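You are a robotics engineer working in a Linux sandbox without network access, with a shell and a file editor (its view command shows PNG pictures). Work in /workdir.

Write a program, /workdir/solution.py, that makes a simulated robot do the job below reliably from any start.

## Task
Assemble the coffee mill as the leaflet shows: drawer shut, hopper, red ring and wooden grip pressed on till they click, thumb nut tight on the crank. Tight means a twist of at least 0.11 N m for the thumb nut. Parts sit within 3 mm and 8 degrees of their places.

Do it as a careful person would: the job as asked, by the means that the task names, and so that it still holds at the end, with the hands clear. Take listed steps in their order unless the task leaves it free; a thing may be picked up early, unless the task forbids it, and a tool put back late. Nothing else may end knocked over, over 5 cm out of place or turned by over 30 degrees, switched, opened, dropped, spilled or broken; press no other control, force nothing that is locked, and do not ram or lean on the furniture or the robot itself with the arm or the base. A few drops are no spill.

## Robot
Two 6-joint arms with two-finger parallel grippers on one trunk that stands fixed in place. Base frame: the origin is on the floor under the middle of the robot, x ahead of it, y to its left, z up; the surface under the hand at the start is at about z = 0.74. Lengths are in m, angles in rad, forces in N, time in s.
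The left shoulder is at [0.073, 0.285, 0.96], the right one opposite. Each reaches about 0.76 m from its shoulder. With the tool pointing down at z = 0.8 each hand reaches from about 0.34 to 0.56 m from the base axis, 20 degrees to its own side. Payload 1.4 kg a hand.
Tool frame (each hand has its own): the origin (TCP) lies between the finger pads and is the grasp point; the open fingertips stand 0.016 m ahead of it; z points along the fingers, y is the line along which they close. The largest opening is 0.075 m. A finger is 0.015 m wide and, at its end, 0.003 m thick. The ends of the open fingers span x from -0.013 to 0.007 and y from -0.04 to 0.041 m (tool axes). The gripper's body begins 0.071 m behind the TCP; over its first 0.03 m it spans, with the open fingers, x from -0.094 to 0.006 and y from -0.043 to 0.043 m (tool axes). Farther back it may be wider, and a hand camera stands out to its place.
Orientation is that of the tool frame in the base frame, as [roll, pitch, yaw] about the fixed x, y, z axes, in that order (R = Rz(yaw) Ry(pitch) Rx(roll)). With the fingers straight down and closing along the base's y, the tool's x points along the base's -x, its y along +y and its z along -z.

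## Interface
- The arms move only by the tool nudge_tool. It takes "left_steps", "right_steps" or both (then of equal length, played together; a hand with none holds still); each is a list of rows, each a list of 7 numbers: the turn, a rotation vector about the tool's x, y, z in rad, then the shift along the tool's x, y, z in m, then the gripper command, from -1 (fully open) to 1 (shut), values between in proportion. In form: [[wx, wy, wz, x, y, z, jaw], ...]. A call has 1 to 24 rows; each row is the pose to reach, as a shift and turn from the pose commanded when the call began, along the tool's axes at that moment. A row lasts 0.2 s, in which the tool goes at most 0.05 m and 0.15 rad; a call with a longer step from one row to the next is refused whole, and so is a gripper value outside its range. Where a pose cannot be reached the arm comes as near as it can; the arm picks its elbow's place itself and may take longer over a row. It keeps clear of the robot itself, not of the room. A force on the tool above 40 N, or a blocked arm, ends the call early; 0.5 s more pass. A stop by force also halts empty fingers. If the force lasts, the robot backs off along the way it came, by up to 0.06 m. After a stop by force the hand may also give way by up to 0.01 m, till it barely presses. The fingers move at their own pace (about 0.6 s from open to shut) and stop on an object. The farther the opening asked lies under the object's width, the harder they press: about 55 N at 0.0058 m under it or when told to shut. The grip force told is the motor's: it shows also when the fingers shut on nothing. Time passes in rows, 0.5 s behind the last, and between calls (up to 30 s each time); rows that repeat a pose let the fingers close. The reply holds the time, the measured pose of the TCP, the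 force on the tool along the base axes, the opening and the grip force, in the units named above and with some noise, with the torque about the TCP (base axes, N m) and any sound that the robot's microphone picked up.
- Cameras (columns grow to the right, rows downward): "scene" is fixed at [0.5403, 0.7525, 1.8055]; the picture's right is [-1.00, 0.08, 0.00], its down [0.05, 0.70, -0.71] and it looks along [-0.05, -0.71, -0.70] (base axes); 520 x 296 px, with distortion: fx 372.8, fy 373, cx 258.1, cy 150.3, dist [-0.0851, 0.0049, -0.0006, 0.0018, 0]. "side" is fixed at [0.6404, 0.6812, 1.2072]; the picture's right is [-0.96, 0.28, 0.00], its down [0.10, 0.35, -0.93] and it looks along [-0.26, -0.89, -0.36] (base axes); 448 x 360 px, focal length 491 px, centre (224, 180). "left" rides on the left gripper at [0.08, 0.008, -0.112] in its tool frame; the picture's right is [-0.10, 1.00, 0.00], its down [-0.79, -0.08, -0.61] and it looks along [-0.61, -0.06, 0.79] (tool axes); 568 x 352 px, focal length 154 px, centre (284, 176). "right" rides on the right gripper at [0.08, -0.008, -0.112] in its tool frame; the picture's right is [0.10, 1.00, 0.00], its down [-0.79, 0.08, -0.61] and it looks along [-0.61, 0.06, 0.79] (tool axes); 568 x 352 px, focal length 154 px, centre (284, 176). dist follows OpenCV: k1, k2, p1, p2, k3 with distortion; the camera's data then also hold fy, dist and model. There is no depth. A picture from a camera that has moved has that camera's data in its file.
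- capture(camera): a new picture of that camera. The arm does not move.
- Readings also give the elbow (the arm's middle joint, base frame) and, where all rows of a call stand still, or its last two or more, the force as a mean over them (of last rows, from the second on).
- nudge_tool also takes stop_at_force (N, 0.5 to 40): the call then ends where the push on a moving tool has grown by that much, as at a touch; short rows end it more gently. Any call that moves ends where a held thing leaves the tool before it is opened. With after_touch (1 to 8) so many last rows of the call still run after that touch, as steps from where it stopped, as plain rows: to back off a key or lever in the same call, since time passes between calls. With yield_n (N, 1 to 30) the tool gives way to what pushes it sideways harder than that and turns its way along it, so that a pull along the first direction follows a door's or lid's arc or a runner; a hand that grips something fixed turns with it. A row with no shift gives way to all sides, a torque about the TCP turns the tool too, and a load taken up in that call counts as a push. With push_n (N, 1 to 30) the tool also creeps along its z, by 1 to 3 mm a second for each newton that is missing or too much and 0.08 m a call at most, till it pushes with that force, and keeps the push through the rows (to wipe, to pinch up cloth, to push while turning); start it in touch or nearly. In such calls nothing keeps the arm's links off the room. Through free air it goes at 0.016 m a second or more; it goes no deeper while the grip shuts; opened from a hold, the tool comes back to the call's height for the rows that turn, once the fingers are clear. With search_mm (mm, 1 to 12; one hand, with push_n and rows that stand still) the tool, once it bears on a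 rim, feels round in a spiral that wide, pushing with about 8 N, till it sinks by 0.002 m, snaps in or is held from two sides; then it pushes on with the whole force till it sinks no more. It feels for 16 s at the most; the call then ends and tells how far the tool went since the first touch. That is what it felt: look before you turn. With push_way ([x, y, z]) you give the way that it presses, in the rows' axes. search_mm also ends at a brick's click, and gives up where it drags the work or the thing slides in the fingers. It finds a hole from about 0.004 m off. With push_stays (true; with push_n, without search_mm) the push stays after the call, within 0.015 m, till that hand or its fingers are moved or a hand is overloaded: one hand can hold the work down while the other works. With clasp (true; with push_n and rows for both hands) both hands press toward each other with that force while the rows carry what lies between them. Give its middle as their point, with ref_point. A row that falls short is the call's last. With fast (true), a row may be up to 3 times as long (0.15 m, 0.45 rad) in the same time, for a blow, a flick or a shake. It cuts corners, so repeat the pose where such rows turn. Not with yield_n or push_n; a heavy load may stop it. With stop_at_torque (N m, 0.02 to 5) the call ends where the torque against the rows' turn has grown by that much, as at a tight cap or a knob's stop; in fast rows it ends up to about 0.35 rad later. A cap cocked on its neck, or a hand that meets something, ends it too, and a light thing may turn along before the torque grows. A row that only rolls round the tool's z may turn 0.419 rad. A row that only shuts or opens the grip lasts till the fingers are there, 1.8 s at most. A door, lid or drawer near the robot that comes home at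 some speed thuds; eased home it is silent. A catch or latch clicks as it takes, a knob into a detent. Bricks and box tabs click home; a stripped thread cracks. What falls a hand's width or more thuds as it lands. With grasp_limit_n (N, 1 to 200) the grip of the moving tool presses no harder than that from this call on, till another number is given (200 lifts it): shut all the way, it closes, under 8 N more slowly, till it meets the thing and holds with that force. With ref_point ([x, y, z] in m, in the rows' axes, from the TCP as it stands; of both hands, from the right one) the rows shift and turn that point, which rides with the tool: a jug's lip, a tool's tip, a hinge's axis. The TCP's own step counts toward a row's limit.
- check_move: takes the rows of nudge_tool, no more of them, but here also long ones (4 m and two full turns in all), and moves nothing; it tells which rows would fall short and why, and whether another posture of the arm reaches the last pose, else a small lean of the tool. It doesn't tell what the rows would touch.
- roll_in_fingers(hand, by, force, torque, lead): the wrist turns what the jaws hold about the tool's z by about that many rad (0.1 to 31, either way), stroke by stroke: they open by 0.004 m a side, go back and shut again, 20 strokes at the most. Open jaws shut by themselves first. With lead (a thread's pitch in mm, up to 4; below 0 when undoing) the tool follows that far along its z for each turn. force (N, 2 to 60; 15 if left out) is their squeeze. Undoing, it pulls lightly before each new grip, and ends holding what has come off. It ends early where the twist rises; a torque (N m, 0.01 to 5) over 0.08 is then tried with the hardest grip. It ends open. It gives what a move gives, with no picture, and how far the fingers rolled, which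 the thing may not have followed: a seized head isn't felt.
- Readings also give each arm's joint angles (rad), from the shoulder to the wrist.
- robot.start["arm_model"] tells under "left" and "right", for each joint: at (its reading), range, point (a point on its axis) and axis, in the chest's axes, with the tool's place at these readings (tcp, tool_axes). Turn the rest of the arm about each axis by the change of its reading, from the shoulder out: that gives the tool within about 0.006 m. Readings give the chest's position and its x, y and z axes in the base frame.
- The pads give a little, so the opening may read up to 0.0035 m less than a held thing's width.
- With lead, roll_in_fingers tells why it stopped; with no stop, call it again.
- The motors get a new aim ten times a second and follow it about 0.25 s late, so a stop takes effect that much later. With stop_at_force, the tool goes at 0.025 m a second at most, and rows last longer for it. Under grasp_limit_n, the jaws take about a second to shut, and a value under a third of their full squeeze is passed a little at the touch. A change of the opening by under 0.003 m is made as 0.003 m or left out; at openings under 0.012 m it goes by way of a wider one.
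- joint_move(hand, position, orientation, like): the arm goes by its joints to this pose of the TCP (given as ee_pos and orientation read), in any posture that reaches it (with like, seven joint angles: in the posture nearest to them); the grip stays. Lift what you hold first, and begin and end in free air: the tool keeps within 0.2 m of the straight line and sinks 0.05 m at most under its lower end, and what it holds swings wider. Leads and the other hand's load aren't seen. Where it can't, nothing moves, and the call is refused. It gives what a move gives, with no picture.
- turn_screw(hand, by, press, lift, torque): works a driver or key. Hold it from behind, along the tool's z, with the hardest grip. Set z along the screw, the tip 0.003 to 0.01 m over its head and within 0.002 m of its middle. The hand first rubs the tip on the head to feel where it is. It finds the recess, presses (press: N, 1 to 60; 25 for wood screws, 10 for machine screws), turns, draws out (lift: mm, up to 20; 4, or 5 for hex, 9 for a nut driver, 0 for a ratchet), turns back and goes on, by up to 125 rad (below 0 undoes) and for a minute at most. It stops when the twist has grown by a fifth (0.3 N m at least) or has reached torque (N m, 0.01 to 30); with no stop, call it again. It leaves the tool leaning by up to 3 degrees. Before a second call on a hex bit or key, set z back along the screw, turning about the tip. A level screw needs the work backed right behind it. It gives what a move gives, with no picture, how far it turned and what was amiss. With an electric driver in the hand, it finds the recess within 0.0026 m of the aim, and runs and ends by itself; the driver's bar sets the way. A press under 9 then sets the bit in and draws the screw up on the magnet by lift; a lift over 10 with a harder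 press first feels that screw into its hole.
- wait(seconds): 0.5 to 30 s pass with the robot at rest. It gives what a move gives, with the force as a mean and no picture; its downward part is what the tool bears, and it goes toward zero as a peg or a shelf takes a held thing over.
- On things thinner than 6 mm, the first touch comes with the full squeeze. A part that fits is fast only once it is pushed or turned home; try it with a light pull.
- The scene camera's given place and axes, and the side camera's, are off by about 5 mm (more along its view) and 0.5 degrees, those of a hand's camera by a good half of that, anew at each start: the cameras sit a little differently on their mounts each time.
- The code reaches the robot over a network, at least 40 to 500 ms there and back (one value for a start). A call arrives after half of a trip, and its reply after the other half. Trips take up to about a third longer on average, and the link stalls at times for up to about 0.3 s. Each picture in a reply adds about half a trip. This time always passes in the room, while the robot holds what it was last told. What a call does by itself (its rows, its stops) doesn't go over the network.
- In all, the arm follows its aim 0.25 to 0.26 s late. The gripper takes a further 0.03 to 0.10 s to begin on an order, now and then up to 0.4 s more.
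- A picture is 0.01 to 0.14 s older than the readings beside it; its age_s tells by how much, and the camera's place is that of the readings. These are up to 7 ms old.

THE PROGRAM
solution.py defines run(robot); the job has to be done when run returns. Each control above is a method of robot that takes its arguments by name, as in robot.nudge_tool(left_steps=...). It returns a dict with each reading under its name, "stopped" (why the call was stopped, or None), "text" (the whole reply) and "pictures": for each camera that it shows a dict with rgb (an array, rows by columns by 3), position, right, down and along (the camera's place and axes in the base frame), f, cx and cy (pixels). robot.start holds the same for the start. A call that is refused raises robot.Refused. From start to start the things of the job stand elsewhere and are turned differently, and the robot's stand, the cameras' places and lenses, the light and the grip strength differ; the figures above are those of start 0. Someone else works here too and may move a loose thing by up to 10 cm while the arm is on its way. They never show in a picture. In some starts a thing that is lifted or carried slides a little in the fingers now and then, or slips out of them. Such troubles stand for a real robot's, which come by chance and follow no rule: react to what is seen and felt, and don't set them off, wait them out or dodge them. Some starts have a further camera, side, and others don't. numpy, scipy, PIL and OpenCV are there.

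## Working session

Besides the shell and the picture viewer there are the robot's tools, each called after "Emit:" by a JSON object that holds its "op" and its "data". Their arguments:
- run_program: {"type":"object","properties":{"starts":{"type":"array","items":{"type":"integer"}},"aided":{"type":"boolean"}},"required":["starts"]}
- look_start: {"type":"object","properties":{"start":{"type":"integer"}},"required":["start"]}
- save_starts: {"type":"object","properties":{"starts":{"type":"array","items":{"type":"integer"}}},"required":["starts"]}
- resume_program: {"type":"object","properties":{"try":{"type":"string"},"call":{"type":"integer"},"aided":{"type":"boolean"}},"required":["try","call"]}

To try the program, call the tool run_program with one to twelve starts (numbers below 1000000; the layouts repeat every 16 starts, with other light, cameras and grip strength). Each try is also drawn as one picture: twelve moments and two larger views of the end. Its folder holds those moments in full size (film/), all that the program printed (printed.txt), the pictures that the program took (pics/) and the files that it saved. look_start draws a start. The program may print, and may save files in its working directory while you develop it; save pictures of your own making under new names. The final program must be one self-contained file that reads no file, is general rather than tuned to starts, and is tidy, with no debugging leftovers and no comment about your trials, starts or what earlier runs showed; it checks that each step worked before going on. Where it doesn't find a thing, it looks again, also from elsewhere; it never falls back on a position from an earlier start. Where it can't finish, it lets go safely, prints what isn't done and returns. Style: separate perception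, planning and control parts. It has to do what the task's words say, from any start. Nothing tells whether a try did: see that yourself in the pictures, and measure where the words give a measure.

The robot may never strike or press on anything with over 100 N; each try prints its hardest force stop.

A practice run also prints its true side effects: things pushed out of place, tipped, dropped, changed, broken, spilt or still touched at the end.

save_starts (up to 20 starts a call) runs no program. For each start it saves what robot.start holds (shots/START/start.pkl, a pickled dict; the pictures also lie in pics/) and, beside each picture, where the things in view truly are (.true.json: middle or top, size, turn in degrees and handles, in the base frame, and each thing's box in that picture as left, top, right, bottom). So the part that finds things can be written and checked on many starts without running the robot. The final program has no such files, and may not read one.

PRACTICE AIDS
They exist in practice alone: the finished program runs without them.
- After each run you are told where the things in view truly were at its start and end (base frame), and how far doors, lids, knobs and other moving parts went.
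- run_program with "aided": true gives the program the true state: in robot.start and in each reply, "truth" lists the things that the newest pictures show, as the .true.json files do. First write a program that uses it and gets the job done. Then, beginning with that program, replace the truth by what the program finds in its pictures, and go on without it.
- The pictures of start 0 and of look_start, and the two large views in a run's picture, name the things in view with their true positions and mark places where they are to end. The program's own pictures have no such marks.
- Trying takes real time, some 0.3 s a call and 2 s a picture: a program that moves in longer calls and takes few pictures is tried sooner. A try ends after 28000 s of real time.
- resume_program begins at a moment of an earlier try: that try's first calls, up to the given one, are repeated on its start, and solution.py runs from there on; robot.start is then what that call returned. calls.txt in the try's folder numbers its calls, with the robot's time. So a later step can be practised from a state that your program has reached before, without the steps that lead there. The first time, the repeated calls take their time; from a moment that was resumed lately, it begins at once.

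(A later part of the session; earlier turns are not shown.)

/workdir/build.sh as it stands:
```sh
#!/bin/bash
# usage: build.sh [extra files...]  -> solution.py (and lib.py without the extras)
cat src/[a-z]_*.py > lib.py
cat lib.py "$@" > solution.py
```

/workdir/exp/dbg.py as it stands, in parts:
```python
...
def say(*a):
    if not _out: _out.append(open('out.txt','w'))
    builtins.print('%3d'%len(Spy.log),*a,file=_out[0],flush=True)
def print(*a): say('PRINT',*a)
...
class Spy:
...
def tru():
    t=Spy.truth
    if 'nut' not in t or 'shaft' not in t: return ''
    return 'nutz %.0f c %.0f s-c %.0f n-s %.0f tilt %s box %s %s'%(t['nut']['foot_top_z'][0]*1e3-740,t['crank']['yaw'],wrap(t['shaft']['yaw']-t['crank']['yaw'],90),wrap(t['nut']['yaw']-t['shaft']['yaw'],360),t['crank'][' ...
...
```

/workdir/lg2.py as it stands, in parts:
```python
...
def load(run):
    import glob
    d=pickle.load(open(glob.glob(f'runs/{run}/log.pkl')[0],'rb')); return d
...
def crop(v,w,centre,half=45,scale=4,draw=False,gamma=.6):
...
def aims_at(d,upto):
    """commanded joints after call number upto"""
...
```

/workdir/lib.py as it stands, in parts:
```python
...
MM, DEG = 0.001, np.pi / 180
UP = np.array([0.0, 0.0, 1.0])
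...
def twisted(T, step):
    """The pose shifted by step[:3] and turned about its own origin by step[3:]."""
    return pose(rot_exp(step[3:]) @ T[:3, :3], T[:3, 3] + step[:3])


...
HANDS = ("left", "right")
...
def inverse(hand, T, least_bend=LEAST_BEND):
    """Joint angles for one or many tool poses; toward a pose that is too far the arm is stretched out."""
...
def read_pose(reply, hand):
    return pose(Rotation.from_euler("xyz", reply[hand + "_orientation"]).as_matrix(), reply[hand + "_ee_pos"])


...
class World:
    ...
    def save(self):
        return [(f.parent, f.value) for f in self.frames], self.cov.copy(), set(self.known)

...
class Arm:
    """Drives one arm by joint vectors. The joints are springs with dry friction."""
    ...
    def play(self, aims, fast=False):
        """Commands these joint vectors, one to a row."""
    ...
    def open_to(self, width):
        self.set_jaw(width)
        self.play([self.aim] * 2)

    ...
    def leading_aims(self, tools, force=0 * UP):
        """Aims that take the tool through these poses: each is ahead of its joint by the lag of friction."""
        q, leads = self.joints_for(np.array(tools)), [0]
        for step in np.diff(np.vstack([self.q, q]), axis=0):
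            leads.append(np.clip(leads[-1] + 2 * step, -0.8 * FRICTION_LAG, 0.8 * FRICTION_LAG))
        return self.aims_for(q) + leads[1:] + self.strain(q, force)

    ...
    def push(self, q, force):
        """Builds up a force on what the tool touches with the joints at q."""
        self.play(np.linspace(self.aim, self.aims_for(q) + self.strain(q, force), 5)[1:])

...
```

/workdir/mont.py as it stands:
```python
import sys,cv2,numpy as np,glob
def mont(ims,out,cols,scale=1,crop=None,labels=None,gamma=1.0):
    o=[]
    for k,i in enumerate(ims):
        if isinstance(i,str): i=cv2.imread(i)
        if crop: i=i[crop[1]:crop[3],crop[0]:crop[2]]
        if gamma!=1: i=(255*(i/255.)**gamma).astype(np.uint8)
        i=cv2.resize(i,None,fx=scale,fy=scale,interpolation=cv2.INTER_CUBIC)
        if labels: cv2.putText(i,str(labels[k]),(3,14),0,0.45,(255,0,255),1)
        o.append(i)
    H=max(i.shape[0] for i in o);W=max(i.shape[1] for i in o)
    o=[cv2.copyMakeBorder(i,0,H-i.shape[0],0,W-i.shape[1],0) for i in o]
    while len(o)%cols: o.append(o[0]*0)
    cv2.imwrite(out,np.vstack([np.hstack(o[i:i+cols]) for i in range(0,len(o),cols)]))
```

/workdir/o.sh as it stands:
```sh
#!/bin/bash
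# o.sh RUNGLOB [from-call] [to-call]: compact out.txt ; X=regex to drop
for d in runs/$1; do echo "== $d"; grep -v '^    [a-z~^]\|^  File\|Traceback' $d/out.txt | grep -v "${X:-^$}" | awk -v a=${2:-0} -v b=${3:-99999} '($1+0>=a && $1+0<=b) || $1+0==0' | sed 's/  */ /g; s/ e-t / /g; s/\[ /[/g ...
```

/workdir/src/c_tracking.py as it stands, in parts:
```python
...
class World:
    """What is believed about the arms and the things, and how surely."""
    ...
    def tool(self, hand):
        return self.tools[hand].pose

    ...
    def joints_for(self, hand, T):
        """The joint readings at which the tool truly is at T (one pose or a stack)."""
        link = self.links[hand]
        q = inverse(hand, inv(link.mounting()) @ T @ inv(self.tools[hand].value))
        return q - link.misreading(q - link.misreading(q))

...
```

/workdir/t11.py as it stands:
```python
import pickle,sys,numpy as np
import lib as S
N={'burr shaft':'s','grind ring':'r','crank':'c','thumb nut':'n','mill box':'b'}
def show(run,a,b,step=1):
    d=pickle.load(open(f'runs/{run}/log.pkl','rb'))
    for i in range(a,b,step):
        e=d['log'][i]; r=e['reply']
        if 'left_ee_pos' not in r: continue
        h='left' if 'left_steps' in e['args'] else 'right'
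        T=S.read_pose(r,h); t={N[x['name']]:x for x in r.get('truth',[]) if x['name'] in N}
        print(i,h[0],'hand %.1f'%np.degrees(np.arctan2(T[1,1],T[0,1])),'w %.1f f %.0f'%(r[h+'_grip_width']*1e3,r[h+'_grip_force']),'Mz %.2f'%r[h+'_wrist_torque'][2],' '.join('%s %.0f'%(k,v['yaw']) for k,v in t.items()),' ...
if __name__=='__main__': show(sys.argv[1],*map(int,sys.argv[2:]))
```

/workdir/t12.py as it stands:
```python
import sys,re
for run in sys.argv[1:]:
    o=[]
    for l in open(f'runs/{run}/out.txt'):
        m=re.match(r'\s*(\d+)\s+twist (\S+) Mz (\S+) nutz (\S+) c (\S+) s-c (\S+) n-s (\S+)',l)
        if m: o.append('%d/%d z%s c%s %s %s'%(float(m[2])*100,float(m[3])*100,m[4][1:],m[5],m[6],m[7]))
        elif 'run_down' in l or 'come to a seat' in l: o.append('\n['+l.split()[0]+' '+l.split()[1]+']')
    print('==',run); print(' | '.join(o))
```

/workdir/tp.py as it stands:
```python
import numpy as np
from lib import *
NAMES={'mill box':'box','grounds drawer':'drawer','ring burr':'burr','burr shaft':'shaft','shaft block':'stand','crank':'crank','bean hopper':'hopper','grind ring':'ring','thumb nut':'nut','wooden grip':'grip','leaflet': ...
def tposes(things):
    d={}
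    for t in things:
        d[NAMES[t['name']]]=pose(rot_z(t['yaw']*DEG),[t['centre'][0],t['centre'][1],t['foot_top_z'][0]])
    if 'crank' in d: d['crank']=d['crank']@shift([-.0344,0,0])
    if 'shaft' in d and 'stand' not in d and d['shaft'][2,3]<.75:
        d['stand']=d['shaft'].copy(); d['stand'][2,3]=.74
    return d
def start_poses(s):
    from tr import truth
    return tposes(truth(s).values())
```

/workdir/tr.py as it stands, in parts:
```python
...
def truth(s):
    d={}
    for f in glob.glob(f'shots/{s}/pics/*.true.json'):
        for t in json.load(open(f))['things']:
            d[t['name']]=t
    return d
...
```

```bash
cd /workdir; cat > s.sh <<'E'
#!/bin/bash
for d in runs/$1; do echo "== $d"; grep "PRINT\|>>\|VERDICT\|run_down\|tighten [lr]\|pinch\|centre_sq\|point_crank\|wall\|Error\|DROPPED\|RAKE\|raked${2:+\\|$2}" $d/out.txt | grep -v 'heard: snap\|>> stopped' | sed 's/  */ /g; s/PRINT //; s/Setback in trying to/!!/; s/box \[.*//; s/; the commanded.*//' | uniq -f1 | cut -c1-${W:-200}; done
E
chmod +x s.sh; ./s.sh '022*'; python3 t12.py 022_start9 022_start12 | sed -E 's/ z[0-9]+ c-?[0-9]+//g'
```

```text
== runs/022_start12
311 DROPPED crank e-t [18.6 14.2 42.5] yaw 39 tilt 65/0 foot 0
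311 !! fit the crank: practice drop
430 run_down left w 5.0 nutz 172 c -56 s-c 0 n-s 99 tilt 10 
509 !! tighten the nut: the nut doesn't get tight
542 run_down left w 4.6 nutz 170 c -55 s-c -14 n-s -113 tilt 1 
564 tighten left w 4.6 nutz 170 c -56 s-c -21 n-s 162 tilt 0 
568 RAKE grip e-t [-1.2 3.5 0.5] yaw -0 tilt 0/0 foot 0 [0.713, -0.134, 0.758]
578 raked [0.645, -0.157, 0.758] 0
578 !! put the grip on: practice rake
626 pinch left w 46.7 nutz 169 c -55 s-c -20 n-s 162 tilt 0 
644 centre_square left w 46.7 nutz 169 c -54 s-c -13 n-s 175 tilt 0 
674 point_crank left w 74.7 nutz 170 c 105 s-c -15 n-s 178 tilt 1 
675 The mill is assembled.
675 VERDICT dr 1,-21,10/0/0 bu 0,0,84/0/0 sh 1,-0,58/-15/1 ho 0,0,84/0/0 ri 1,-0,146/0/1 cr 35,-0,159/0/1 nu 1,-0,170/0/1 gr 71,-0,169/0/1
675 wall 2153 cpu 97
== runs/022_start13
138 DROPPED burr e-t [102.4 -86.1 52.8] yaw 47 tilt 65/0 foot 0
138 !! fit the burr: practice drop
206 DROPPED shaft e-t [69.7 1.8 89.4] yaw 0 tilt 1/109 foot -12
206 !! fit the shaft: practice drop
244 !! fit the shaft: the shaft isn't as it was
441 !! fit the shaft: not found: shaft
479 !! fit the shaft: the shaft isn't as it was
480 Not done: fit the shaft, fit the hopper, fit the ring, fit the crank, tighten the nut, put the grip on, press the grip home, point the crank
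480 VERDICT dr 0,-21,10/0/0 bu -0,-1,84/0/0 sh 546,-2,-12/25/109 ho 341,-230,0/44/0 ri 173,-298,0/0/0 cr 192,20,0/162/0 nu 94,-187,0/0/0 gr 111,-9,0/0/0
480 wall 1076 cpu 189
== runs/022_start3
 57 !! shut the drawer: the drawer isn't where it was
183 DROPPED shaft e-t [-58.1 1.8 90.4] yaw 19 tilt 2/109 foot -12
183 !! fit the shaft: practice drop
218 !! fit the shaft: not found: shaft
410 Not done: fit the shaft, fit the hopper, fit the ring, fit the crank, tighten the nut, put the grip on, press the grip home, point the crank
410 VERDICT dr 1,-21,10/0/0 bu 1,-1,84/0/0 sh 623,136,-12/5/109 ho 317,-330,0/20/0 ri 457,141,0/0/0 cr 134,27,0/-15/0 nu 169,-165,0/0/0 gr 53,-247,0/0/0
410 wall 962 cpu 168
== runs/022_start5
171 DROPPED shaft e-t [ 4.8 0.6 36.8] yaw 2 tilt 1/0 foot 5
171 !! fit the shaft: practice drop
206 !! fit the shaft: not found: shaft
302 RAKE shaft e-t [ 139.9 -386. -53.1] yaw -32 tilt 91/0 foot 5 [0.525, 0.307, 0.807]
302 !! fit the shaft: the shaft is out of reach
302 RAKE shaft e-t [ 139.9 -386. -53.1] yaw -32 tilt 91/0 foot 5 [0.525, 0.307, 0.807]
302 !! fit the shaft: the shaft is out of reach
302 RAKE shaft e-t [ 139.9 -386. -53.1] yaw -32 tilt 91/0 foot 5 [0.525, 0.307, 0.807]
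302 !! fit the shaft: the shaft is out of reach
302 RAKE shaft e-t [ 139.9 -386. -53.1] yaw -32 tilt 91/0 foot 5 [0.525, 0.307, 0.807]
302 !! fit the shaft: the shaft is out of reach
302 Not done: fit the shaft, fit the hopper, fit the ring, fit the crank, tighten the nut, put the grip on, press the grip home, point the crank
302 VERDICT dr 0,-21,10/0/0 bu 0,0,84/-2/0 sh -141,-356,5/3/0 ho -343,0,0/-68/0 ri -306,-191,0/0/0 cr -275,155,0/-87/0 nu -134,179,0/0/0 gr -139,63,0/0/0
302 wall 765 cpu 135
== runs/022_start8
137 !! fit the burr: stopped in row 5 (left hand): the held thing left the tool
172 !! fit the burr: the burr isn't where it was
261 DROPPED hopper e-t [ 1.4 -0.2 62.3] yaw 28 tilt 65/0 foot 0
261 !! fit the hopper: practice drop
302 !! fit the hopper: stopped in row 5 (left hand): the held thing left the tool
325 !! fit the hopper: stopped in row 3 (left hand): the held thing left the tool
336 !! fit the hopper: the hopper isn't as it was
349 !! fit the hopper: stopped in row 5 (left hand): the held thing left the tool
374 !! fit the hopper: the box isn't where it was
443 !! fit the hopper: the hopper doesn't go home
501 Not done: fit the hopper, fit the ring, fit the crank, tighten the nut, put the grip on, press the grip home, point the crank
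501 VERDICT dr 0,-21,10/0/0 bu 1,-1,86/9/180 sh 0,0,58/1/0 ho 152,-269,0/29/0 ri 26,-261,0/0/0 cr -308,9,0/-121/0 nu -310,-176,0/0/0 gr -152,-16,0/0/0
501 wall 1549 cpu 127
== runs/022_start9
 58 !! shut the drawer: stopped in row 5 (left hand): the held thing left the tool
133 RAKE burr e-t [-6.3 3.5 0.3] yaw 4 tilt 0/0 foot 0 [0.671, 0.034, 0.75]
138 !! fit the burr: the burr isn't where it was
263 !! fit the hopper: stopped in row 9 (right hand): the held thing left the tool
273 !! fit the hopper: no free path for the right arm
282 !! fit the hopper: the hopper isn't as it was
300 !! fit the hopper: the fingers didn't get the hopper
307 !! fit the hopper: the hopper isn't as it was
442 !! fit the crank: stopped in row 5 (right hand): the held thing left the tool
501 DROPPED nut e-t [-59.1 -63.7 44.5] yaw -0 tilt 65/86 foot -1
501 !! tighten the nut: practice drop
613 run_down left w 4.4 nutz 170 c -72 s-c -12 n-s 29 tilt 0 
691 tighten left w 4.4 nutz 170 c -58 s-c -13 n-s -38 tilt 0 
740 pinch left w 46.8 nutz 170 c -58 s-c -13 n-s -37 tilt 0 
758 centre_square left w 47.2 nutz 170 c -57 s-c -11 n-s -21 tilt 0 
784 point_crank left w 75.2 nutz 170 c 121 s-c -12 n-s -21 tilt 0 
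785 The mill is assembled.
785 VERDICT dr 0,-20,10/0/0 bu -1,1,84/-1/0 sh 1,1,58/-11/0 ho 0,0,84/0/0 ri 1,1,146/0/0 cr 34,1,160/1/0 nu 1,1,170/0/0 gr 70,2,170/0/0
785 wall 2576 cpu 192
== 022_start9
1/5 -1 72 | 1/5 -2 -134 | 1/6 -2 19 | 1/3 -2 172 | 1/4 -2 -36 | 2/6 -2 116 | 2/4 -2 -91 | 2/7 -4 62 | 2/3 -6 -144 | 2/4 -10 11 | 2/4 -13 166 | 4/16 -12 126 | 6/23 -13 30 | 
[613 run_down] | 5/-4 -12 29 | 6/19 -13 28 | 7/15 -12 22 | 7/15 -13 17 | 8/16 -13 12 | 8/22 -12 7 | 9/18 -12 2 | 9/20 -13 -3 | 9/16 -13 -8 | 10/21 -13 -13 | 10/20 -13 -17 | 11/22 -12 -23 | 11/24 -13 -27 | 12/24 -13 -32 | 13/28 -13 -36 | 15/22 -13 -37 | 16/22 -13 -37 | 16/16 -13 -38 | 10/1 -13 -38 | 10/3 -13 -38 | 10/4 -13 -37 | 10/3 -13 -38 | 10/2 -13 -38 | 10/4 -13 -38 | 9/3 -13 -38 | 9/3 -13 -38 | 9/6 -13 -38 | 9/7 -13 -38 | 9/2 -13 -38 | 9/0 -13 -38 | 9/1 -13 -38 | 9/5 -13 -38 | 8/5 -13 -38 | 8/1 -13 -38 | 8/3 -13 -38 | 8/2 -13 -38 | 8/3 -14 -37 | 8/-1 -13 -38 | 7/2 -14 -37 | 7/3 -13 -38 | 7/6 -13 -38 | 7/2 -13 -38 | 7/3 -13 -38 | 7/1 -13 -38 | 7/1 -13 -38 | 7/3 -13 -38 | 7/3 -13 -38 | 7/4 -13 -38 | 7/3 -13 -38 | 7/7 -13 -38 | 7/0 -14 -37 | 7/4 -13 -38 | 7/1 -13 -38 | 7/5 -13 -38 | 7/3 -13 -38 | 7/6 -13 -38 | 7/1 -13 -38 | 7/2 -13 -38 | 6/3 -13 -38 | 6/0 -13 -38 | 6/7 -13 -38 | 6/1 -13 -38 | 6/0 -13 -38 | 6/1 -13 -38 | 6/2 -13 -38 | 6/5 -13 -38 | 6/2 -13 -38 | 6/1 -13 -38 | 6/1 -13 -38 | 6/6 -13 -38 | 6/3 -13 -38
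== 022_start12
2/0 -2 -150 | 3/-1 -3 3 | 4/7 -2 156 | 4/5 -1 -52 | 5/6 -1 99 | 
[430 run_down] | 5/-3 0 99 | 5/4 0 93 | 5/7 -1 88 | 5/2 -1 83 | 5/3 -2 77 | 5/4 -2 72 | 5/5 -2 65 | 5/2 -2 60 | 5/4 -2 54 | 5/2 -2 48 | 5/5 -2 42 | 5/4 -2 36 | 5/6 -2 30 | 5/3 -2 24 | 5/6 -2 18 | 5/5 -1 11 | 5/5 -1 6 | 6/2 -1 0 | 6/7 -1 -6 | 6/7 -1 -12 | 6/4 -1 -18 | 6/3 -1 -24 | 6/7 -1 -30 | 6/6 -1 -36 | 6/3 -2 -41 | 6/5 -2 -47 | 7/7 -2 -53 | 7/5 -1 -59 | 7/4 -1 -65 | 7/1 -2 -71 | 7/10 -1 -77 | 7/7 -1 -83 | 7/3 -1 -89 | 7/5 -1 -95 | 8/7 -1 -101 | 7/0 -1 -107 | 8/3 0 -113 | 8/4 0 -119 | 8/5 0 -124 | 8/7 0 -129 | 8/5 0 -135 | 8/4 0 -141 | 8/5 0 -147 | 9/2 0 -153 | 8/7 0 -160 | 8/5 0 -165 | 8/4 0 -172 | 8/5 0 -177 | 8/7 0 176 | 8/4 0 171 | 8/7 -1 165 | 8/8 -1 159 | 8/3 -1 154 | 8/5 -1 147 | 8/4 -2 141 | 8/4 -1 135 | 8/2 -2 129 | 7/1 -2 123 | 7/5 -2 117 | 7/5 -2 111 | 7/2 -3 106 | 7/4 -3 100 | 7/5 -3 94 | 7/2 -4 88 | 7/4 -3 82 | 7/2 -4 76 | 7/3 -4 70 | 7/4 -5 65 | 7/3 -5 59 | 6/5 -3 53 | 6/2 -3 47 | 0/1 -5 -158 | 0/5 -8 -3 | 0/5 -11 150 | 2/15 -12 55 | 4/16 -13 -115 | 
[542 run_down] | 3/-4 -15 -113 | 4/15 -14 -118 | 4/12 -14 -124 | 4/15 -14 -130 | 4/16 -15 -134 | 5/21 -14 -140 | 5/15 -14 -146 | 6/16 -14 -151 | 6/20 -15 -157 | 7/21 -15 -162 | 7/20 -15 -168 | 7/19 -15 -174 | 7/26 -14 -179 | 7/22 -14 176 | 8/21 -15 171 | 8/20 -15 165 | 8/25 -15 162 | 10/27 -16 162 | 11/41 -18 162 | 14/44 -21 162
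```

```bash
cd /workdir; python3 t11.py 022_start12 632 645;  python3 t11.py 022_start9 746 758; python3 t11.py 022_start9 626 637; python3 - <<'E'
import pickle
d=pickle.load(open('runs/022_start12/log.pkl','rb'))
r=d['log'][640]['reply']; print([k for k in r]); print([t for t in r['truth'] if 'nut' in t['name'] or 'crank' in t['name']])
E
```

```text
632 l hand 26.8 w 46.0 f 0 Mz 0.04 b 105 s -164 c -55 r 160 n -1 o [336.9 -31.7]
633 l hand 27.0 w 46.0 f 0 Mz 0.01 b 105 s -163 c -55 r 160 n -1 o [336.9 -31.7]
634 l hand 27.0 w 21.9 f 59 Mz 0.03 b 105 s -163 c -55 r 161 n -1 o [336.8 -31.7]
635 l hand 28.7 w 21.9 f 59 Mz -0.14 b 105 s -162 c -55 r 161 n 1 o [336.9 -31.7]
636 l hand 31.9 w 21.9 f 59 Mz -0.19 b 105 s -161 c -55 r 163 n 4 o [337.1 -31.7]
637 l hand 34.7 w 21.9 f 59 Mz -0.20 b 105 s -160 c -55 r 164 n 6 o [337.2 -31.6]
638 l hand 37.8 w 21.8 f 59 Mz -0.17 b 105 s -159 c -55 r 165 n 10 o [337.4 -31.7]
639 l hand 40.9 w 21.8 f 59 Mz -0.19 b 105 s -158 c -54 r 165 n 13 o [337.5 -31.6]
640 l hand 43.7 w 21.8 f 59 Mz -0.16 b 105 s -158 c -54 r 166 n 15 o [337.5 -31.6]
641 l hand 46.7 w 21.8 f 59 Mz -0.20 b 105 s -157 c -54 r 166 n 18 o [337.6 -31.6]
642 l hand 47.8 w 45.8 f 0 Mz -0.08 b 105 s -157 c -54 r 167 n 18 o [337.6 -31.5]
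643 l hand 48.0 w 45.8 f 0 Mz 0.00 b 105 s -157 c -54 r 167 n 18 o [337.6 -31.5]
644 r hand 99.3 w 74.7 f 0 Mz -0.01 b 105 s -159 c -54 r 164 n 19 o [301.6  31.1]
746 l hand 23.2 w 45.6 f 0 Mz 0.02 b 120 s 109 c -58 r -4 n 72 o [338.5  11. ]
747 l hand 23.3 w 45.6 f 0 Mz -0.02 b 120 s 109 c -58 r -4 n 72 o [338.4  11. ]
748 l hand 23.2 w 21.2 f 55 Mz 0.02 b 120 s 110 c -58 r -4 n 72 o [338.3  11. ]
749 l hand 24.8 w 21.2 f 55 Mz -0.19 b 120 s 110 c -57 r -3 n 73 o [337.9  11.6]
750 l hand 27.8 w 21.2 f 56 Mz -0.20 b 120 s 111 c -57 r -3 n 76 o [338.4  11.4]
751 l hand 30.6 w 21.2 f 55 Mz -0.24 b 120 s 111 c -57 r -2 n 79 o [338.7  11.5]
752 l hand 33.7 w 21.2 f 55 Mz -0.23 b 120 s 111 c -57 r -2 n 82 o [338.9  11.4]
753 l hand 37.0 w 21.2 f 55 Mz -0.18 b 120 s 111 c -57 r -2 n 85 o [339.1  11.4]
754 l hand 40.2 w 21.2 f 54 Mz -0.18 b 120 s 112 c -57 r -2 n 88 o [339.2  11.4]
755 l hand 42.7 w 21.2 f 55 Mz -0.22 b 120 s 112 c -57 r -2 n 90 o [339.2  11.5]
756 l hand 44.3 w 46.4 f 0 Mz -0.02 b 120 s 112 c -57 r -2 n 91 o [339.2  11.5]
757 l hand 44.2 w 46.4 f 0 Mz 0.02 b 120 s 112 c -57 r -2 n 91 o [339.2  11.5]
626 l hand 76.3 w 21.6 f 56 Mz 0.24 b 120 s 81 c -86 r -32 n 49 o [296.3   4.2]
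627 l hand 70.1 w 21.6 f 56 Mz 0.28 b 120 s 79 c -88 r -34 n 43 o [295.5   4.2]
628 l hand 64.2 w 21.6 f 55 Mz 0.22 b 120 s 74 c -93 r -40 n 37 o [294.2   3.5]
629 l hand 58.2 w 21.6 f 55 Mz 0.22 b 120 s 68 c -99 r -45 n 31 o [293.6   2.8]
630 l hand 52.2 w 21.6 f 56 Mz 0.16 b 120 s 63 c -104 r -51 n 25 o [293.1   2.6]
631 l hand 44.9 w 21.6 f 55 Mz 0.01 b 120 s 55 c -112 r -58 n 17 o [297.6   4.7]
632 l hand 38.7 w 21.6 f 55 Mz 0.03 b 120 s 49 c -118 r -64 n 11 o [297.8   4.8]
633 l hand 33.0 w 21.6 f 55 Mz 0.04 b 120 s 43 c -124 r -70 n 6 o [297.9   4.9]
634 l hand 26.5 w 21.6 f 55 Mz 0.03 b 120 s 37 c -130 r -77 n -1 o [298.    4.9]
635 l hand 20.8 w 21.6 f 55 Mz 0.02 b 120 s 31 c -136 r -82 n -7 o [298.1   5. ]
636 l hand 14.6 w 21.6 f 55 Mz 0.04 b 120 s 25 c -142 r -88 n -13 o [298.2   5. ]
['stopped', 'text', 'time', 'left_ee_pos', 'left_orientation', 'left_wrist_force', 'left_wrist_torque', 'left_grip_width', 'left_grip_force', 'left_joint angles', 'left_elbow', 'right_ee_pos', 'right_orientation', 'right_wrist_force', 'right_wrist_torque', 'right_grip_width', 'right_grip_force', 'right_joint angles', 'right_elbow', "left joints allow a turn about the tool's z of", 'chest position', 'chest axes', 'truth', 'pictures']
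[{'name': 'crank', 'centre': [0.325, -0.005, 0.911], 'size': [0.088, 0.019, 0.024], 'yaw': -54.0, 'tilt': 0, 'foot_top_z': [0.899, 0.924]}, {'name': 'thumb nut', 'centre': [0.305, 0.023, 0.919], 'size': [0.023, 0.023, 0.019], 'yaw': 15.0, 'tilt': 0, 'foot_top_z': [0.909, 0.929]}]
```

```bash
cd /workdir && X='twist\|aligned\|>> stop' W=135 ./o.sh 022_start8 120 445
```

```text
== runs/022_start8
123 look left right left 0.35
123 SHUT drawer [-0.5 -0.8 0.5] yaw -0 tilt 0/0 foot 10 [-0.3 -0.9 0.]
123 PICK burr left cost 0.0 tilt 12 width 38 from [416.8 397.6] goal [301.3 0. 824.4] yaw -61
136 lifted w 37.0 burr [-0. -0.8 1.1] yaw -2 tilt 3/0 foot 39
137 Setback in trying to fit the burr: stopped in row 5 (left hand): the held thing left the tool; the commanded pose is now the measur
146 find 0.79 col 0.71 4 burr [-0.3 -0. 0.2] yaw 4 tilt 0/180 foot 0
146 find 0.60 col 0.65 4 burr [178.4 -476.9 16.] yaw -80 tilt 87/180 foot 0
146 find 0.00 col 0.61 4 burr [193.6 -387.9 15.6] yaw -55 tilt 90/180 foot 0
146 find 0.00 col 0.59 4 burr [192. -383.7 0.2] yaw 86 tilt 0/180 foot 0
146 PICK burr left cost 0.0 tilt 12 width 38 from [343.7 387.] goal [301.4 -0.1 824.5] yaw -61
157 lifted w 36.2 burr [-2. 1.1 1.] yaw 5 tilt 1/180 foot 39
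158 Setback in trying to fit the burr: stopped in row 5 (left hand): the held thing left the tool; the commanded pose is now the measur
166 find 0.82 col 0.72 4 burr [-0.6 0.8 0.2] yaw 36 tilt 0/180 foot 0
166 find 0.59 col 0.64 4 burr [143.1 -419.4 15.5] yaw 87 tilt 91/180 foot 0
166 PICK burr left cost 0.0 tilt 12 width 38 from [378.4 332.8] goal [301.5 0. 824.6] yaw -61
169 look left burr 0.00
172 find 0.81 col 0.73 4 burr [-2.6 -0.2 0.2] yaw -7 tilt 0/180 foot 0
172 find 0.55 col 0.64 4 burr [214.8 -418.1 14.5] yaw -29 tilt 96/180 foot 0
172 Setback in trying to fit the burr: the burr isn't where it was
174 PICK burr left cost 0.1 tilt 6 width 38 from [304.4 327.8] goal [301.5 0. 824.6] yaw -61
187 look left burr 0.42
187 lifted w 36.6 burr [-1.1 1.4 0.6] yaw -7 tilt 0/180 foot 40
199 inserted left 0.3 burr [-1.3 -1.1 -0.9] yaw -10 tilt 0/179 foot 86
204 SEATED burr [-1.3 -1.1 -0.6] yaw -10 tilt 1/180 foot 86 match 0.88 [-0.3 -0.4 85.]
204 PICK shaft left cost 1.9 tilt 42 width 8 from [670.7 290.9] goal [301.2 -0.1 798.2] yaw -61
220 lifted w 7.0 shaft [0.9 -1.6 0.4] yaw -1 tilt 1/0 foot 45
239 inserted left -1.0 shaft [-1.3 -2.5 -1.1] yaw -1 tilt 0/1 foot 58
244 SEATED shaft [-1.4 -1.6 -0.9] yaw -1 tilt 0/0 foot 58 match 0.85 [-0.2 -0.3 57.3]
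244 PICK hopper left cost 0.7 tilt 30 width 17 from [514.9 -43.9] goal [301.2 -0.6 824.6] yaw 119
258 lifted w 16.2 hopper [-1. -1.3 -0.3] yaw -0 tilt 0/0 foot 37
261 DROPPED hopper [1.4 -0.2 62.3] yaw 28 tilt 65/0 foot 0
261 Setback in trying to fit the hopper: practice drop
268 find 0.94 col 0.89 4 hopper [-0.7 -1.7 0.8] yaw -0 tilt 0/0 foot 0
268 PICK hopper left cost 1.1 tilt 36 width 17 from [532.3 -28.7] goal [450. 90. 740.] yaw 120
271 look left drawer 0.06
274 look left drawer 0.11
283 look left drawer 0.11
283 lifted w 16.2 hopper [-0.3 -1.4 0.4] yaw 0 tilt 1/0 foot 38
285 look left drawer 0.49
292 PICK hopper left cost 0.1 tilt 18 width 17 from [449.4 90.3] goal [300.3 -0.7 824.6] yaw 119
297 look left drawer 0.48 burr 0.40
302 Setback in trying to fit the hopper: stopped in row 5 (left hand): the held thing left the tool; the commanded pose is now the meas
310 find 0.94 col 0.89 4 hopper [-1. -0.7 0.7] yaw -0 tilt 0/0 foot 0
310 PICK hopper left cost 0.1 tilt 18 width 17 from [445. 93.3] goal [300.8 -0.4 824.7] yaw 119
313 look left drawer 0.53
316 look left drawer 0.43 burr 0.49
324 look left drawer 0.51
324 lifted w 16.3 hopper [-1.2 -1.2 0.2] yaw -0 tilt 1/1 foot 37
325 Setback in trying to fit the hopper: stopped in row 3 (left hand): the held thing left the tool; the commanded pose is now the meas
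333 find 0.84 col 0.83 4 hopper [-1.1 -0.3 0.9] yaw 40 tilt 73/74 foot -15
333 PICK hopper left cost 7.4 tilt 1 width 4 from [405.1 90.6] goal [330. 392.9 742.4] yaw 72
336 Setback in trying to fit the hopper: the hopper isn't as it was
338 PICK hopper left cost 7.2 tilt 0 width 4 from [405.1 90.6] goal [420. 273.4 742.9] yaw 3
349 Setback in trying to fit the hopper: stopped in row 5 (left hand): the held thing left the tool; the commanded pose is now the meas
357 find 0.76 col 0.70 4 hopper [0.2 -1.2 -1.4] yaw -0 tilt 75/74 foot -24
357 find 0.00 col 0.57 4 hopper [-3.4 -4.4 -7.2] yaw 10 tilt 0/74 foot -24
357 PICK hopper left cost 8.4 tilt 0 width 4 from [395.2 96.4] goal [388.2 303.1 743.1] yaw 46
363 look left burr 0.51
371 look left box 0.13 burr 0.21 shaft 0.03
374 find 0.61 col 0.74 4 box [-5.5 -16.9 -4.8] yaw -11 tilt 0/5 foot 0
374 find 0.60 col 0.73 4 box [-5.8 -17.1 -4.8] yaw -11 tilt 0/5 foot 0
374 find 0.00 col 0.57 4 box [130. -661.2 -4.8] yaw -31 tilt 0/5 foot 0
374 Setback in trying to fit the hopper: the box isn't where it was
380 find 0.89 col 0.85 4 box [-1.3 -2.2 0.3] yaw -0 tilt 0/0 foot 0
380 PICK hopper left cost 3.8 tilt 0 width 4 from [392.6 104.5] goal [327.2 511.6 742.7] yaw 76
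380 lifted w 7.1 hopper [0.1 0.3 -0.3] yaw 0 tilt 74/70 foot 129
391 PICK hopper left cost 0.2 tilt 18 width 17 from [330.7 510.4] goal [297.7 0.8 824.5] yaw -59
402 lifted w 16.3 hopper [-0.2 0.4 0.3] yaw -0 tilt 1/1 foot 38
431 inserted left 0.2 hopper [-0.7 -1.4 -0.5] yaw -0 tilt 0/0 foot 85
443 Setback in trying to fit the hopper: the hopper doesn't go home
```

```bash
cd /workdir; python3 t11.py 022_start12 664 675; sed -n 668,676p runs/022_start12/calls.txt | cut -c1-100; cat > exp/p1.py <<'E'

def run(robot):
    spy=Spy(robot)
    try:
        world=World(spy.start); Spy.world=world; arms={}
        for h in HANDS: arms[h]=Arm(spy,world,h,arms)
        arm=arms['left']; arm.aim=np.array(AIM)
        def log(tag):
            r=world.readings; say(tag,'Mz %.2f Fz %.0f w %.1f z %.1f'%(r['left_wrist_torque'][2],r['left_wrist_force'][2],arm.opening*1e3,arm.tool[2,3]*1e3),tru(),'s',Spy.truth['shaft']['yaw'],Spy.truth['shaft']['foot_top_z'][0])
        arm.droop=np.array(DROOP); T=arm.tool; arm.open_to(0); log('closed'); a=0
        for F in (0,10,20,30):
            T1=twisted(T,np.r_[0,0,0,0,0,-a])
            for f in np.arange(max(F-10,0),F+1,5): arm.push(arm.joints_for(T1),-f*UP)
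            log('F%d'%F)
            for k in range(2 if F==0 else 5):
                arm.play(arm.leading_aims([twisted(T,np.r_[0,0,0,0,0,-a-d*DEG]) for d in (2.5,5)],-F*UP)); a+=5*DEG; log('  %d'%(a/DEG))
        arm.push(arm.joints_for(twisted(T,np.r_[0,0,0,0,0,-a])),0*UP); arm.open_to(.044); log('open')
    except BaseException: say(traceback.format_exc())
E
python3 - <<'E'
import lg2
d=lg2.load('022_start12') if True else None
aims,jaw,droop=lg2.aims_at(d,673)
print(aims,jaw,droop)
E
sed -n 245,296p src/c_tracking.py
```

```text
664 l hand 123.7 w 44.3 f 0 Mz -0.04 b 105 s 6 c 111 r -30 n -175 o [ 356.7 -328.7]
667 l hand 148.7 w 36.3 f 0 Mz -0.01 b 105 s 6 c 111 r -30 n -175 o [ 356.8 -328.7]
668 l hand 148.6 w 36.3 f 0 Mz 0.02 b 105 s 6 c 111 r -30 n -175 o [ 356.8 -328.7]
669 l hand 142.6 w 21.9 f 16 Mz 0.04 b 105 s 0 c 105 r -36 n 179 o [ 356.8 -328.8]
670 l hand 142.4 w 43.9 f 0 Mz 0.04 b 105 s 0 c 105 r -36 n 178 o [ 356.8 -328.8]
673 l hand 142.4 w 43.9 f 0 Mz 0.04 b 105 s 0 c 105 r -36 n 178 o [ 356.9 -328.8]
674 l hand 95.9 w 43.9 f 0 Mz 0.00 b 105 s 0 c 105 r -36 n 178 o [ 356.9 -328.8]
668 1360.7 s nudge_tool
669 1364.2 s nudge_tool
670 1366.6 s nudge_tool
671 1367.7 s nudge_tool
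672 1367.8 s capture
673 1367.9 s capture
674 1370.9 s nudge_tool
675 1374.3 s nudge_tool
{'left': array([0.69, 0.4 , 1.55, 1.23, 1.54, 1.61]), 'right': array([-0.1 , -0.  ,  1.7 ,  1.15,  1.57, -0.  ])} {'left': -0.173333333, 'right': -1.0} {'left': array([-0.  ,  0.  , -0.01,  0.  , -0.  , -0.  ]), 'right': array([-0., -0., -0.,  0., -0., -0.])}


def limb_pose(start, end):
    z = unit(end - start)
    y = unit(np.cross(z, [0.01, 0.02, 1]))
    return pose(np.stack([np.cross(y, z), y, z], -1), start)


class World:
    """What is believed about the arms and the things, and how surely."""

    def __init__(self, start):
        self.frames, self.cov = [], np.zeros((0, 0))
        self.links, self.tools, self.cameras, self.mounts, self.opening = {}, {}, {}, {}, {}
        for hand in HANDS:
            base = self.add(Frame("base", None, pose(rot_y(-0.015), ARM_BASE[hand])), spread(7, 5, 0.6, 0.2))
            self.links[hand] = self.add(Linkage(hand, base), [.015, .025, .025, .05, .04, .04, .01, .015, .06, .08])
            self.tools[hand] = self.add(Frame(hand, self.links[hand], np.eye(4)), PLAY)
            self.mounts[hand] = inv(read_pose(start, hand)) @ stated_pose(start["pictures"][hand])
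            self.cameras[hand] = self.add(Frame("camera", self.tools[hand], self.mounts[hand]), spread(3, 3, .3, .3))
        for name, picture in start["pictures"].items():
            if name not in HANDS:
                self.cameras[name] = self.add(Frame("camera", None, stated_pose(picture)), spread(7, 7, 0.5, 0.5))
        self.things = {name: self.add(Frame(name, None, np.eye(4)), np.ones(6)) for name in SHAPES}
        self.known, self.fixtures = set(), []
        self.table = np.ones(TABLE_GRID.shape[:2], bool)
        self.take_readings(start)

    def add(self, frame, sigma):
        frame.slot = slice(len(self.cov), len(self.cov) + frame.size)
        self.frames.append(frame)
        self.cov = np.pad(self.cov, (0, frame.size))
        self.cov[frame.slot, frame.slot] = np.diag(np.square(sigma))
        return frame

    def pose(self, name):
        return self.things[name].pose

    def tool(self, hand):
        return self.tools[hand].pose

    def put(self, name, T, sigma, parent=None):
        """Believe anew that a thing is at T, riding on `parent`; sigma is along the parent's axes."""
        frame = self.things[name]
        frame.parent = parent
        frame.value = inv(frame.parent_pose()) @ T
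        self.cov[frame.slot] = self.cov[:, frame.slot] = 0
        self.known.update(self.group(name))
        self.loosen(name, sigma)

    def forget(self, name):
        self.known.difference_update(self.group(name))
```

```bash
cd /workdir && python3 - <<'E'
import lg2
d=lg2.load('022_start12')
aims,jaw,droop=lg2.aims_at(d,673)
import lib as S, numpy as np
q=S.inverse('left',S.read_pose(d['log'][670]['reply'],'left'),0)
print((aims['left']-q).round(3).tolist())
open('exp/p0.py','w').write('AIM=%s\nDROOP=%s\n'%(aims['left'].tolist(),(0.5*(aims['left']-q)).tolist()))
E
./build.sh exp/dbg.py exp/p0.py exp/p1.py; python3 -c "import solution"
```

```text
[-0.009, 0.015, -0.018, 0.01, 0.0, -0.009]
```

Emit:
{"op": "resume_program", "data": {"try": "022_start12", "call": 673, "aided": true}}

```text
start 12: the program ran to its end; ended at 1368 s after 0 calls; force stops 0; side effects: none; picture: runs/023_start12/film.png
truly, at the start (base frame, m): mill box middle [0.53, -0.34, 0.788], turned -60.0 degrees; grounds drawer middle [0.63, 0.026, 0.762], turned 85.0 degrees; ring burr middle [0.509, 0.126, 0.75], turned -28.0 degrees; burr shaft middle [0.621, 0.165, 0.807], turned -88.0 degrees; crank middle [0.325, -0.099, 0.752], turned 2.0 degrees; bean hopper middle [0.491, -0.039, 0.77], turned 78.0 degrees; grind ring middle [0.459, -0.16, 0.747], turned 145.0 degrees; thumb nut middle [0.616, -0.162, 0.749], turned 66.0 degrees; wooden grip middle [0.713, -0.134, 0.758], turned -159.0 degrees
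truly, at the end (base frame, m): mill box middle [0.304, 0.023, 0.788], turned 105.0 degrees; grounds drawer middle [0.324, 0.029, 0.772], turned 105.0 degrees; ring burr middle [0.304, 0.023, 0.834], turned -75.0 degrees; burr shaft middle [0.304, 0.024, 0.86], turned 0.0 degrees; crank middle [0.295, 0.057, 0.911], turned 105.0 degrees; bean hopper middle [0.304, 0.023, 0.855], turned 105.0 degrees; grind ring middle [0.304, 0.024, 0.893], turned -36.0 degrees; thumb nut middle [0.304, 0.024, 0.919], turned 178.0 degrees; wooden grip middle [0.286, 0.092, 0.927], turned 38.0 degrees; shaft block middle [0.619, 0.165, 0.751], turned -88.0 degrees
```

```bash
cd /workdir && tail -4 runs/023_start12/out.txt; python3 - <<'E'
s=open('exp/p1.py').read()
s=s.replace("        world=World(spy.start);","""        start=dict(spy.wait(seconds=.5)); start['pictures']={h:spy.capture(camera=h)['pictures'][h] for h in HANDS}
        world=World(start);""")
open('exp/p1.py','w').write(s)
E
./build.sh exp/dbg.py exp/p0.py exp/p1.py
```

```text
    self.mounts[hand] = inv(read_pose(start, hand)) @ stated_pose(start["pictures"][hand])
                                                                  ~~~~~~~~~~~~~~~~~^^^^^^
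KeyError: 'left'
```

Emit:
{"op": "resume_program", "data": {"try": "022_start12", "call": 673, "aided": true}}

```text
start 12: the program ran to its end; ended at 1403 s after 33 calls; force stops 0; side effects: none; picture: runs/024_start12/film.png
truly, at the start (base frame, m): mill box middle [0.53, -0.34, 0.788], turned -60.0 degrees; grounds drawer middle [0.63, 0.026, 0.762], turned 85.0 degrees; ring burr middle [0.509, 0.126, 0.75], turned -28.0 degrees; burr shaft middle [0.621, 0.165, 0.807], turned -88.0 degrees; crank middle [0.325, -0.099, 0.752], turned 2.0 degrees; bean hopper middle [0.491, -0.039, 0.77], turned 78.0 degrees; grind ring middle [0.459, -0.16, 0.747], turned 145.0 degrees; thumb nut middle [0.616, -0.162, 0.749], turned 66.0 degrees; wooden grip middle [0.713, -0.134, 0.758], turned -159.0 degrees
truly, at the end (base frame, m): mill box middle [0.304, 0.023, 0.788], turned 105.0 degrees; grounds drawer middle [0.324, 0.029, 0.772], turned 105.0 degrees; ring burr middle [0.304, 0.023, 0.834], turned -75.0 degrees; burr shaft middle [0.305, 0.024, 0.86], turned -81.0 degrees; crank middle [0.336, 0.038, 0.912], turned 24.0 degrees; bean hopper middle [0.304, 0.023, 0.855], turned 105.0 degrees; grind ring middle [0.305, 0.024, 0.893], turned -117.0 degrees; thumb nut middle [0.305, 0.024, 0.919], turned 97.0 degrees; wooden grip middle [0.369, 0.052, 0.928], turned -43.0 degrees; shaft block middle [0.619, 0.165, 0.751], turned -88.0 degrees
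```

```bash
cd /workdir; cut -c1-150 runs/024_start12/out.txt
```

```text
  4 closed Mz 0.01 Fz 0 w 21.5 z 931.4 nutz 170 c 105 s-c -15 n-s 178 tilt 1 box [0.304, 0.023] 105.0 s 0.0 0.798
  5 F0 Mz -0.03 Fz -0 w 21.5 z 931.5 nutz 170 c 105 s-c -15 n-s 178 tilt 1 box [0.304, 0.023] 105.0 s 0.0 0.798
  6   5 Mz 0.03 Fz 0 w 21.5 z 931.7 nutz 170 c 101 s-c -15 n-s 178 tilt 1 box [0.304, 0.023] 105.0 s -4.0 0.798
  7   10 Mz 0.06 Fz -0 w 21.5 z 931.8 nutz 170 c 95 s-c -15 n-s 179 tilt 1 box [0.304, 0.023] 105.0 s -10.0 0.798
 10 F10 Mz -0.01 Fz 9 w 21.5 z 930.8 nutz 170 c 95 s-c -15 n-s 178 tilt 1 box [0.304, 0.023] 105.0 s -10.0 0.798
 11   14 Mz 0.07 Fz 10 w 21.5 z 930.5 nutz 170 c 91 s-c -15 n-s 178 tilt 1 box [0.304, 0.023] 105.0 s -14.0 0.798
 12   20 Mz 0.05 Fz 9 w 21.5 z 930.7 nutz 170 c 86 s-c -15 n-s 178 tilt 1 box [0.304, 0.023] 105.0 s -19.0 0.798
 13   25 Mz 0.03 Fz 9 w 21.5 z 930.8 nutz 170 c 81 s-c -15 n-s 178 tilt 0 box [0.304, 0.023] 105.0 s -24.0 0.798
 14   29 Mz 0.02 Fz 9 w 21.5 z 930.8 nutz 170 c 76 s-c -15 n-s 179 tilt 0 box [0.304, 0.023] 105.0 s -29.0 0.798
 15   35 Mz 0.05 Fz 9 w 21.5 z 930.9 nutz 170 c 71 s-c -15 n-s 179 tilt 0 box [0.304, 0.023] 105.0 s -34.0 0.798
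 18 F20 Mz 0.04 Fz 19 w 21.5 z 930.2 nutz 170 c 71 s-c -15 n-s 178 tilt 0 box [0.304, 0.023] 105.0 s -34.0 0.798
 19   40 Mz 0.09 Fz 18 w 21.5 z 930.2 nutz 170 c 66 s-c -15 n-s 179 tilt 0 box [0.304, 0.023] 105.0 s -39.0 0.798
 20   45 Mz 0.12 Fz 18 w 21.2 z 930.2 nutz 170 c 62 s-c -15 n-s 178 tilt 0 box [0.304, 0.023] 105.0 s -43.0 0.798
 21   50 Mz 0.10 Fz 20 w 21.2 z 930.2 nutz 170 c 57 s-c -15 n-s 178 tilt 0 box [0.304, 0.023] 105.0 s -48.0 0.798
 22   55 Mz 0.10 Fz 18 w 21.2 z 930.2 nutz 170 c 52 s-c -15 n-s 178 tilt 0 box [0.304, 0.023] 105.0 s -53.0 0.798
 23   59 Mz 0.14 Fz 20 w 21.2 z 930.1 nutz 170 c 48 s-c -16 n-s 179 tilt 0 box [0.304, 0.023] 105.0 s -58.0 0.798
 26 F30 Mz 0.05 Fz 28 w 21.3 z 927.9 nutz 170 c 47 s-c -15 n-s 179 tilt 0 box [0.304, 0.023] 105.0 s -58.0 0.798
 27   64 Mz 0.10 Fz 28 w 21.3 z 926.9 nutz 170 c 44 s-c -15 n-s 178 tilt 0 box [0.304, 0.023] 105.0 s -61.0 0.798
 28   69 Mz 0.13 Fz 27 w 21.3 z 928.7 nutz 170 c 39 s-c -15 n-s 178 tilt 0 box [0.304, 0.023] 105.0 s -66.0 0.798
 29   74 Mz 0.13 Fz 28 w 21.3 z 926.3 nutz 170 c 34 s-c -15 n-s 178 tilt 0 box [0.304, 0.023] 105.0 s -71.0 0.798
 30   79 Mz 0.13 Fz 27 w 21.3 z 928.8 nutz 170 c 29 s-c -15 n-s 179 tilt 0 box [0.304, 0.023] 105.0 s -76.0 0.798
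 31   84 Mz 0.13 Fz 26 w 21.3 z 926.1 nutz 170 c 25 s-c -16 n-s 179 tilt 0 box [0.304, 0.023] 105.0 s -81.0 0.798
 33 open Mz 0.00 Fz 0 w 44.3 z 931.3 nutz 170 c 24 s-c -15 n-s 178 tilt 0 box [0.304, 0.023] 105.0 s -81.0 0.798
```

```bash
cd /workdir; ls runs/024_start12 runs/024_start12/film | head -40; python3 -c "
from PIL import Image
im=Image.open('runs/024_start12/film.png'); print(im.size); w,h=im.size; im.crop((0,int(h*.55),w,h)).save('v/a.png')"
```

```text
runs/024_start12:
calls.txt
film
film.png
out.txt
pics
printed.txt
solution.py

runs/024_start12/film:
00_1368s.png
01_1368s.png
02_1368s.png
03_1368s.png
04_1368s.png
05_1368s.png
06_1403s.png
07_1403s.png
08_1403s.png
09_1403s.png
10_1403s.png
11_1403s.png
(1280, 1000)
```

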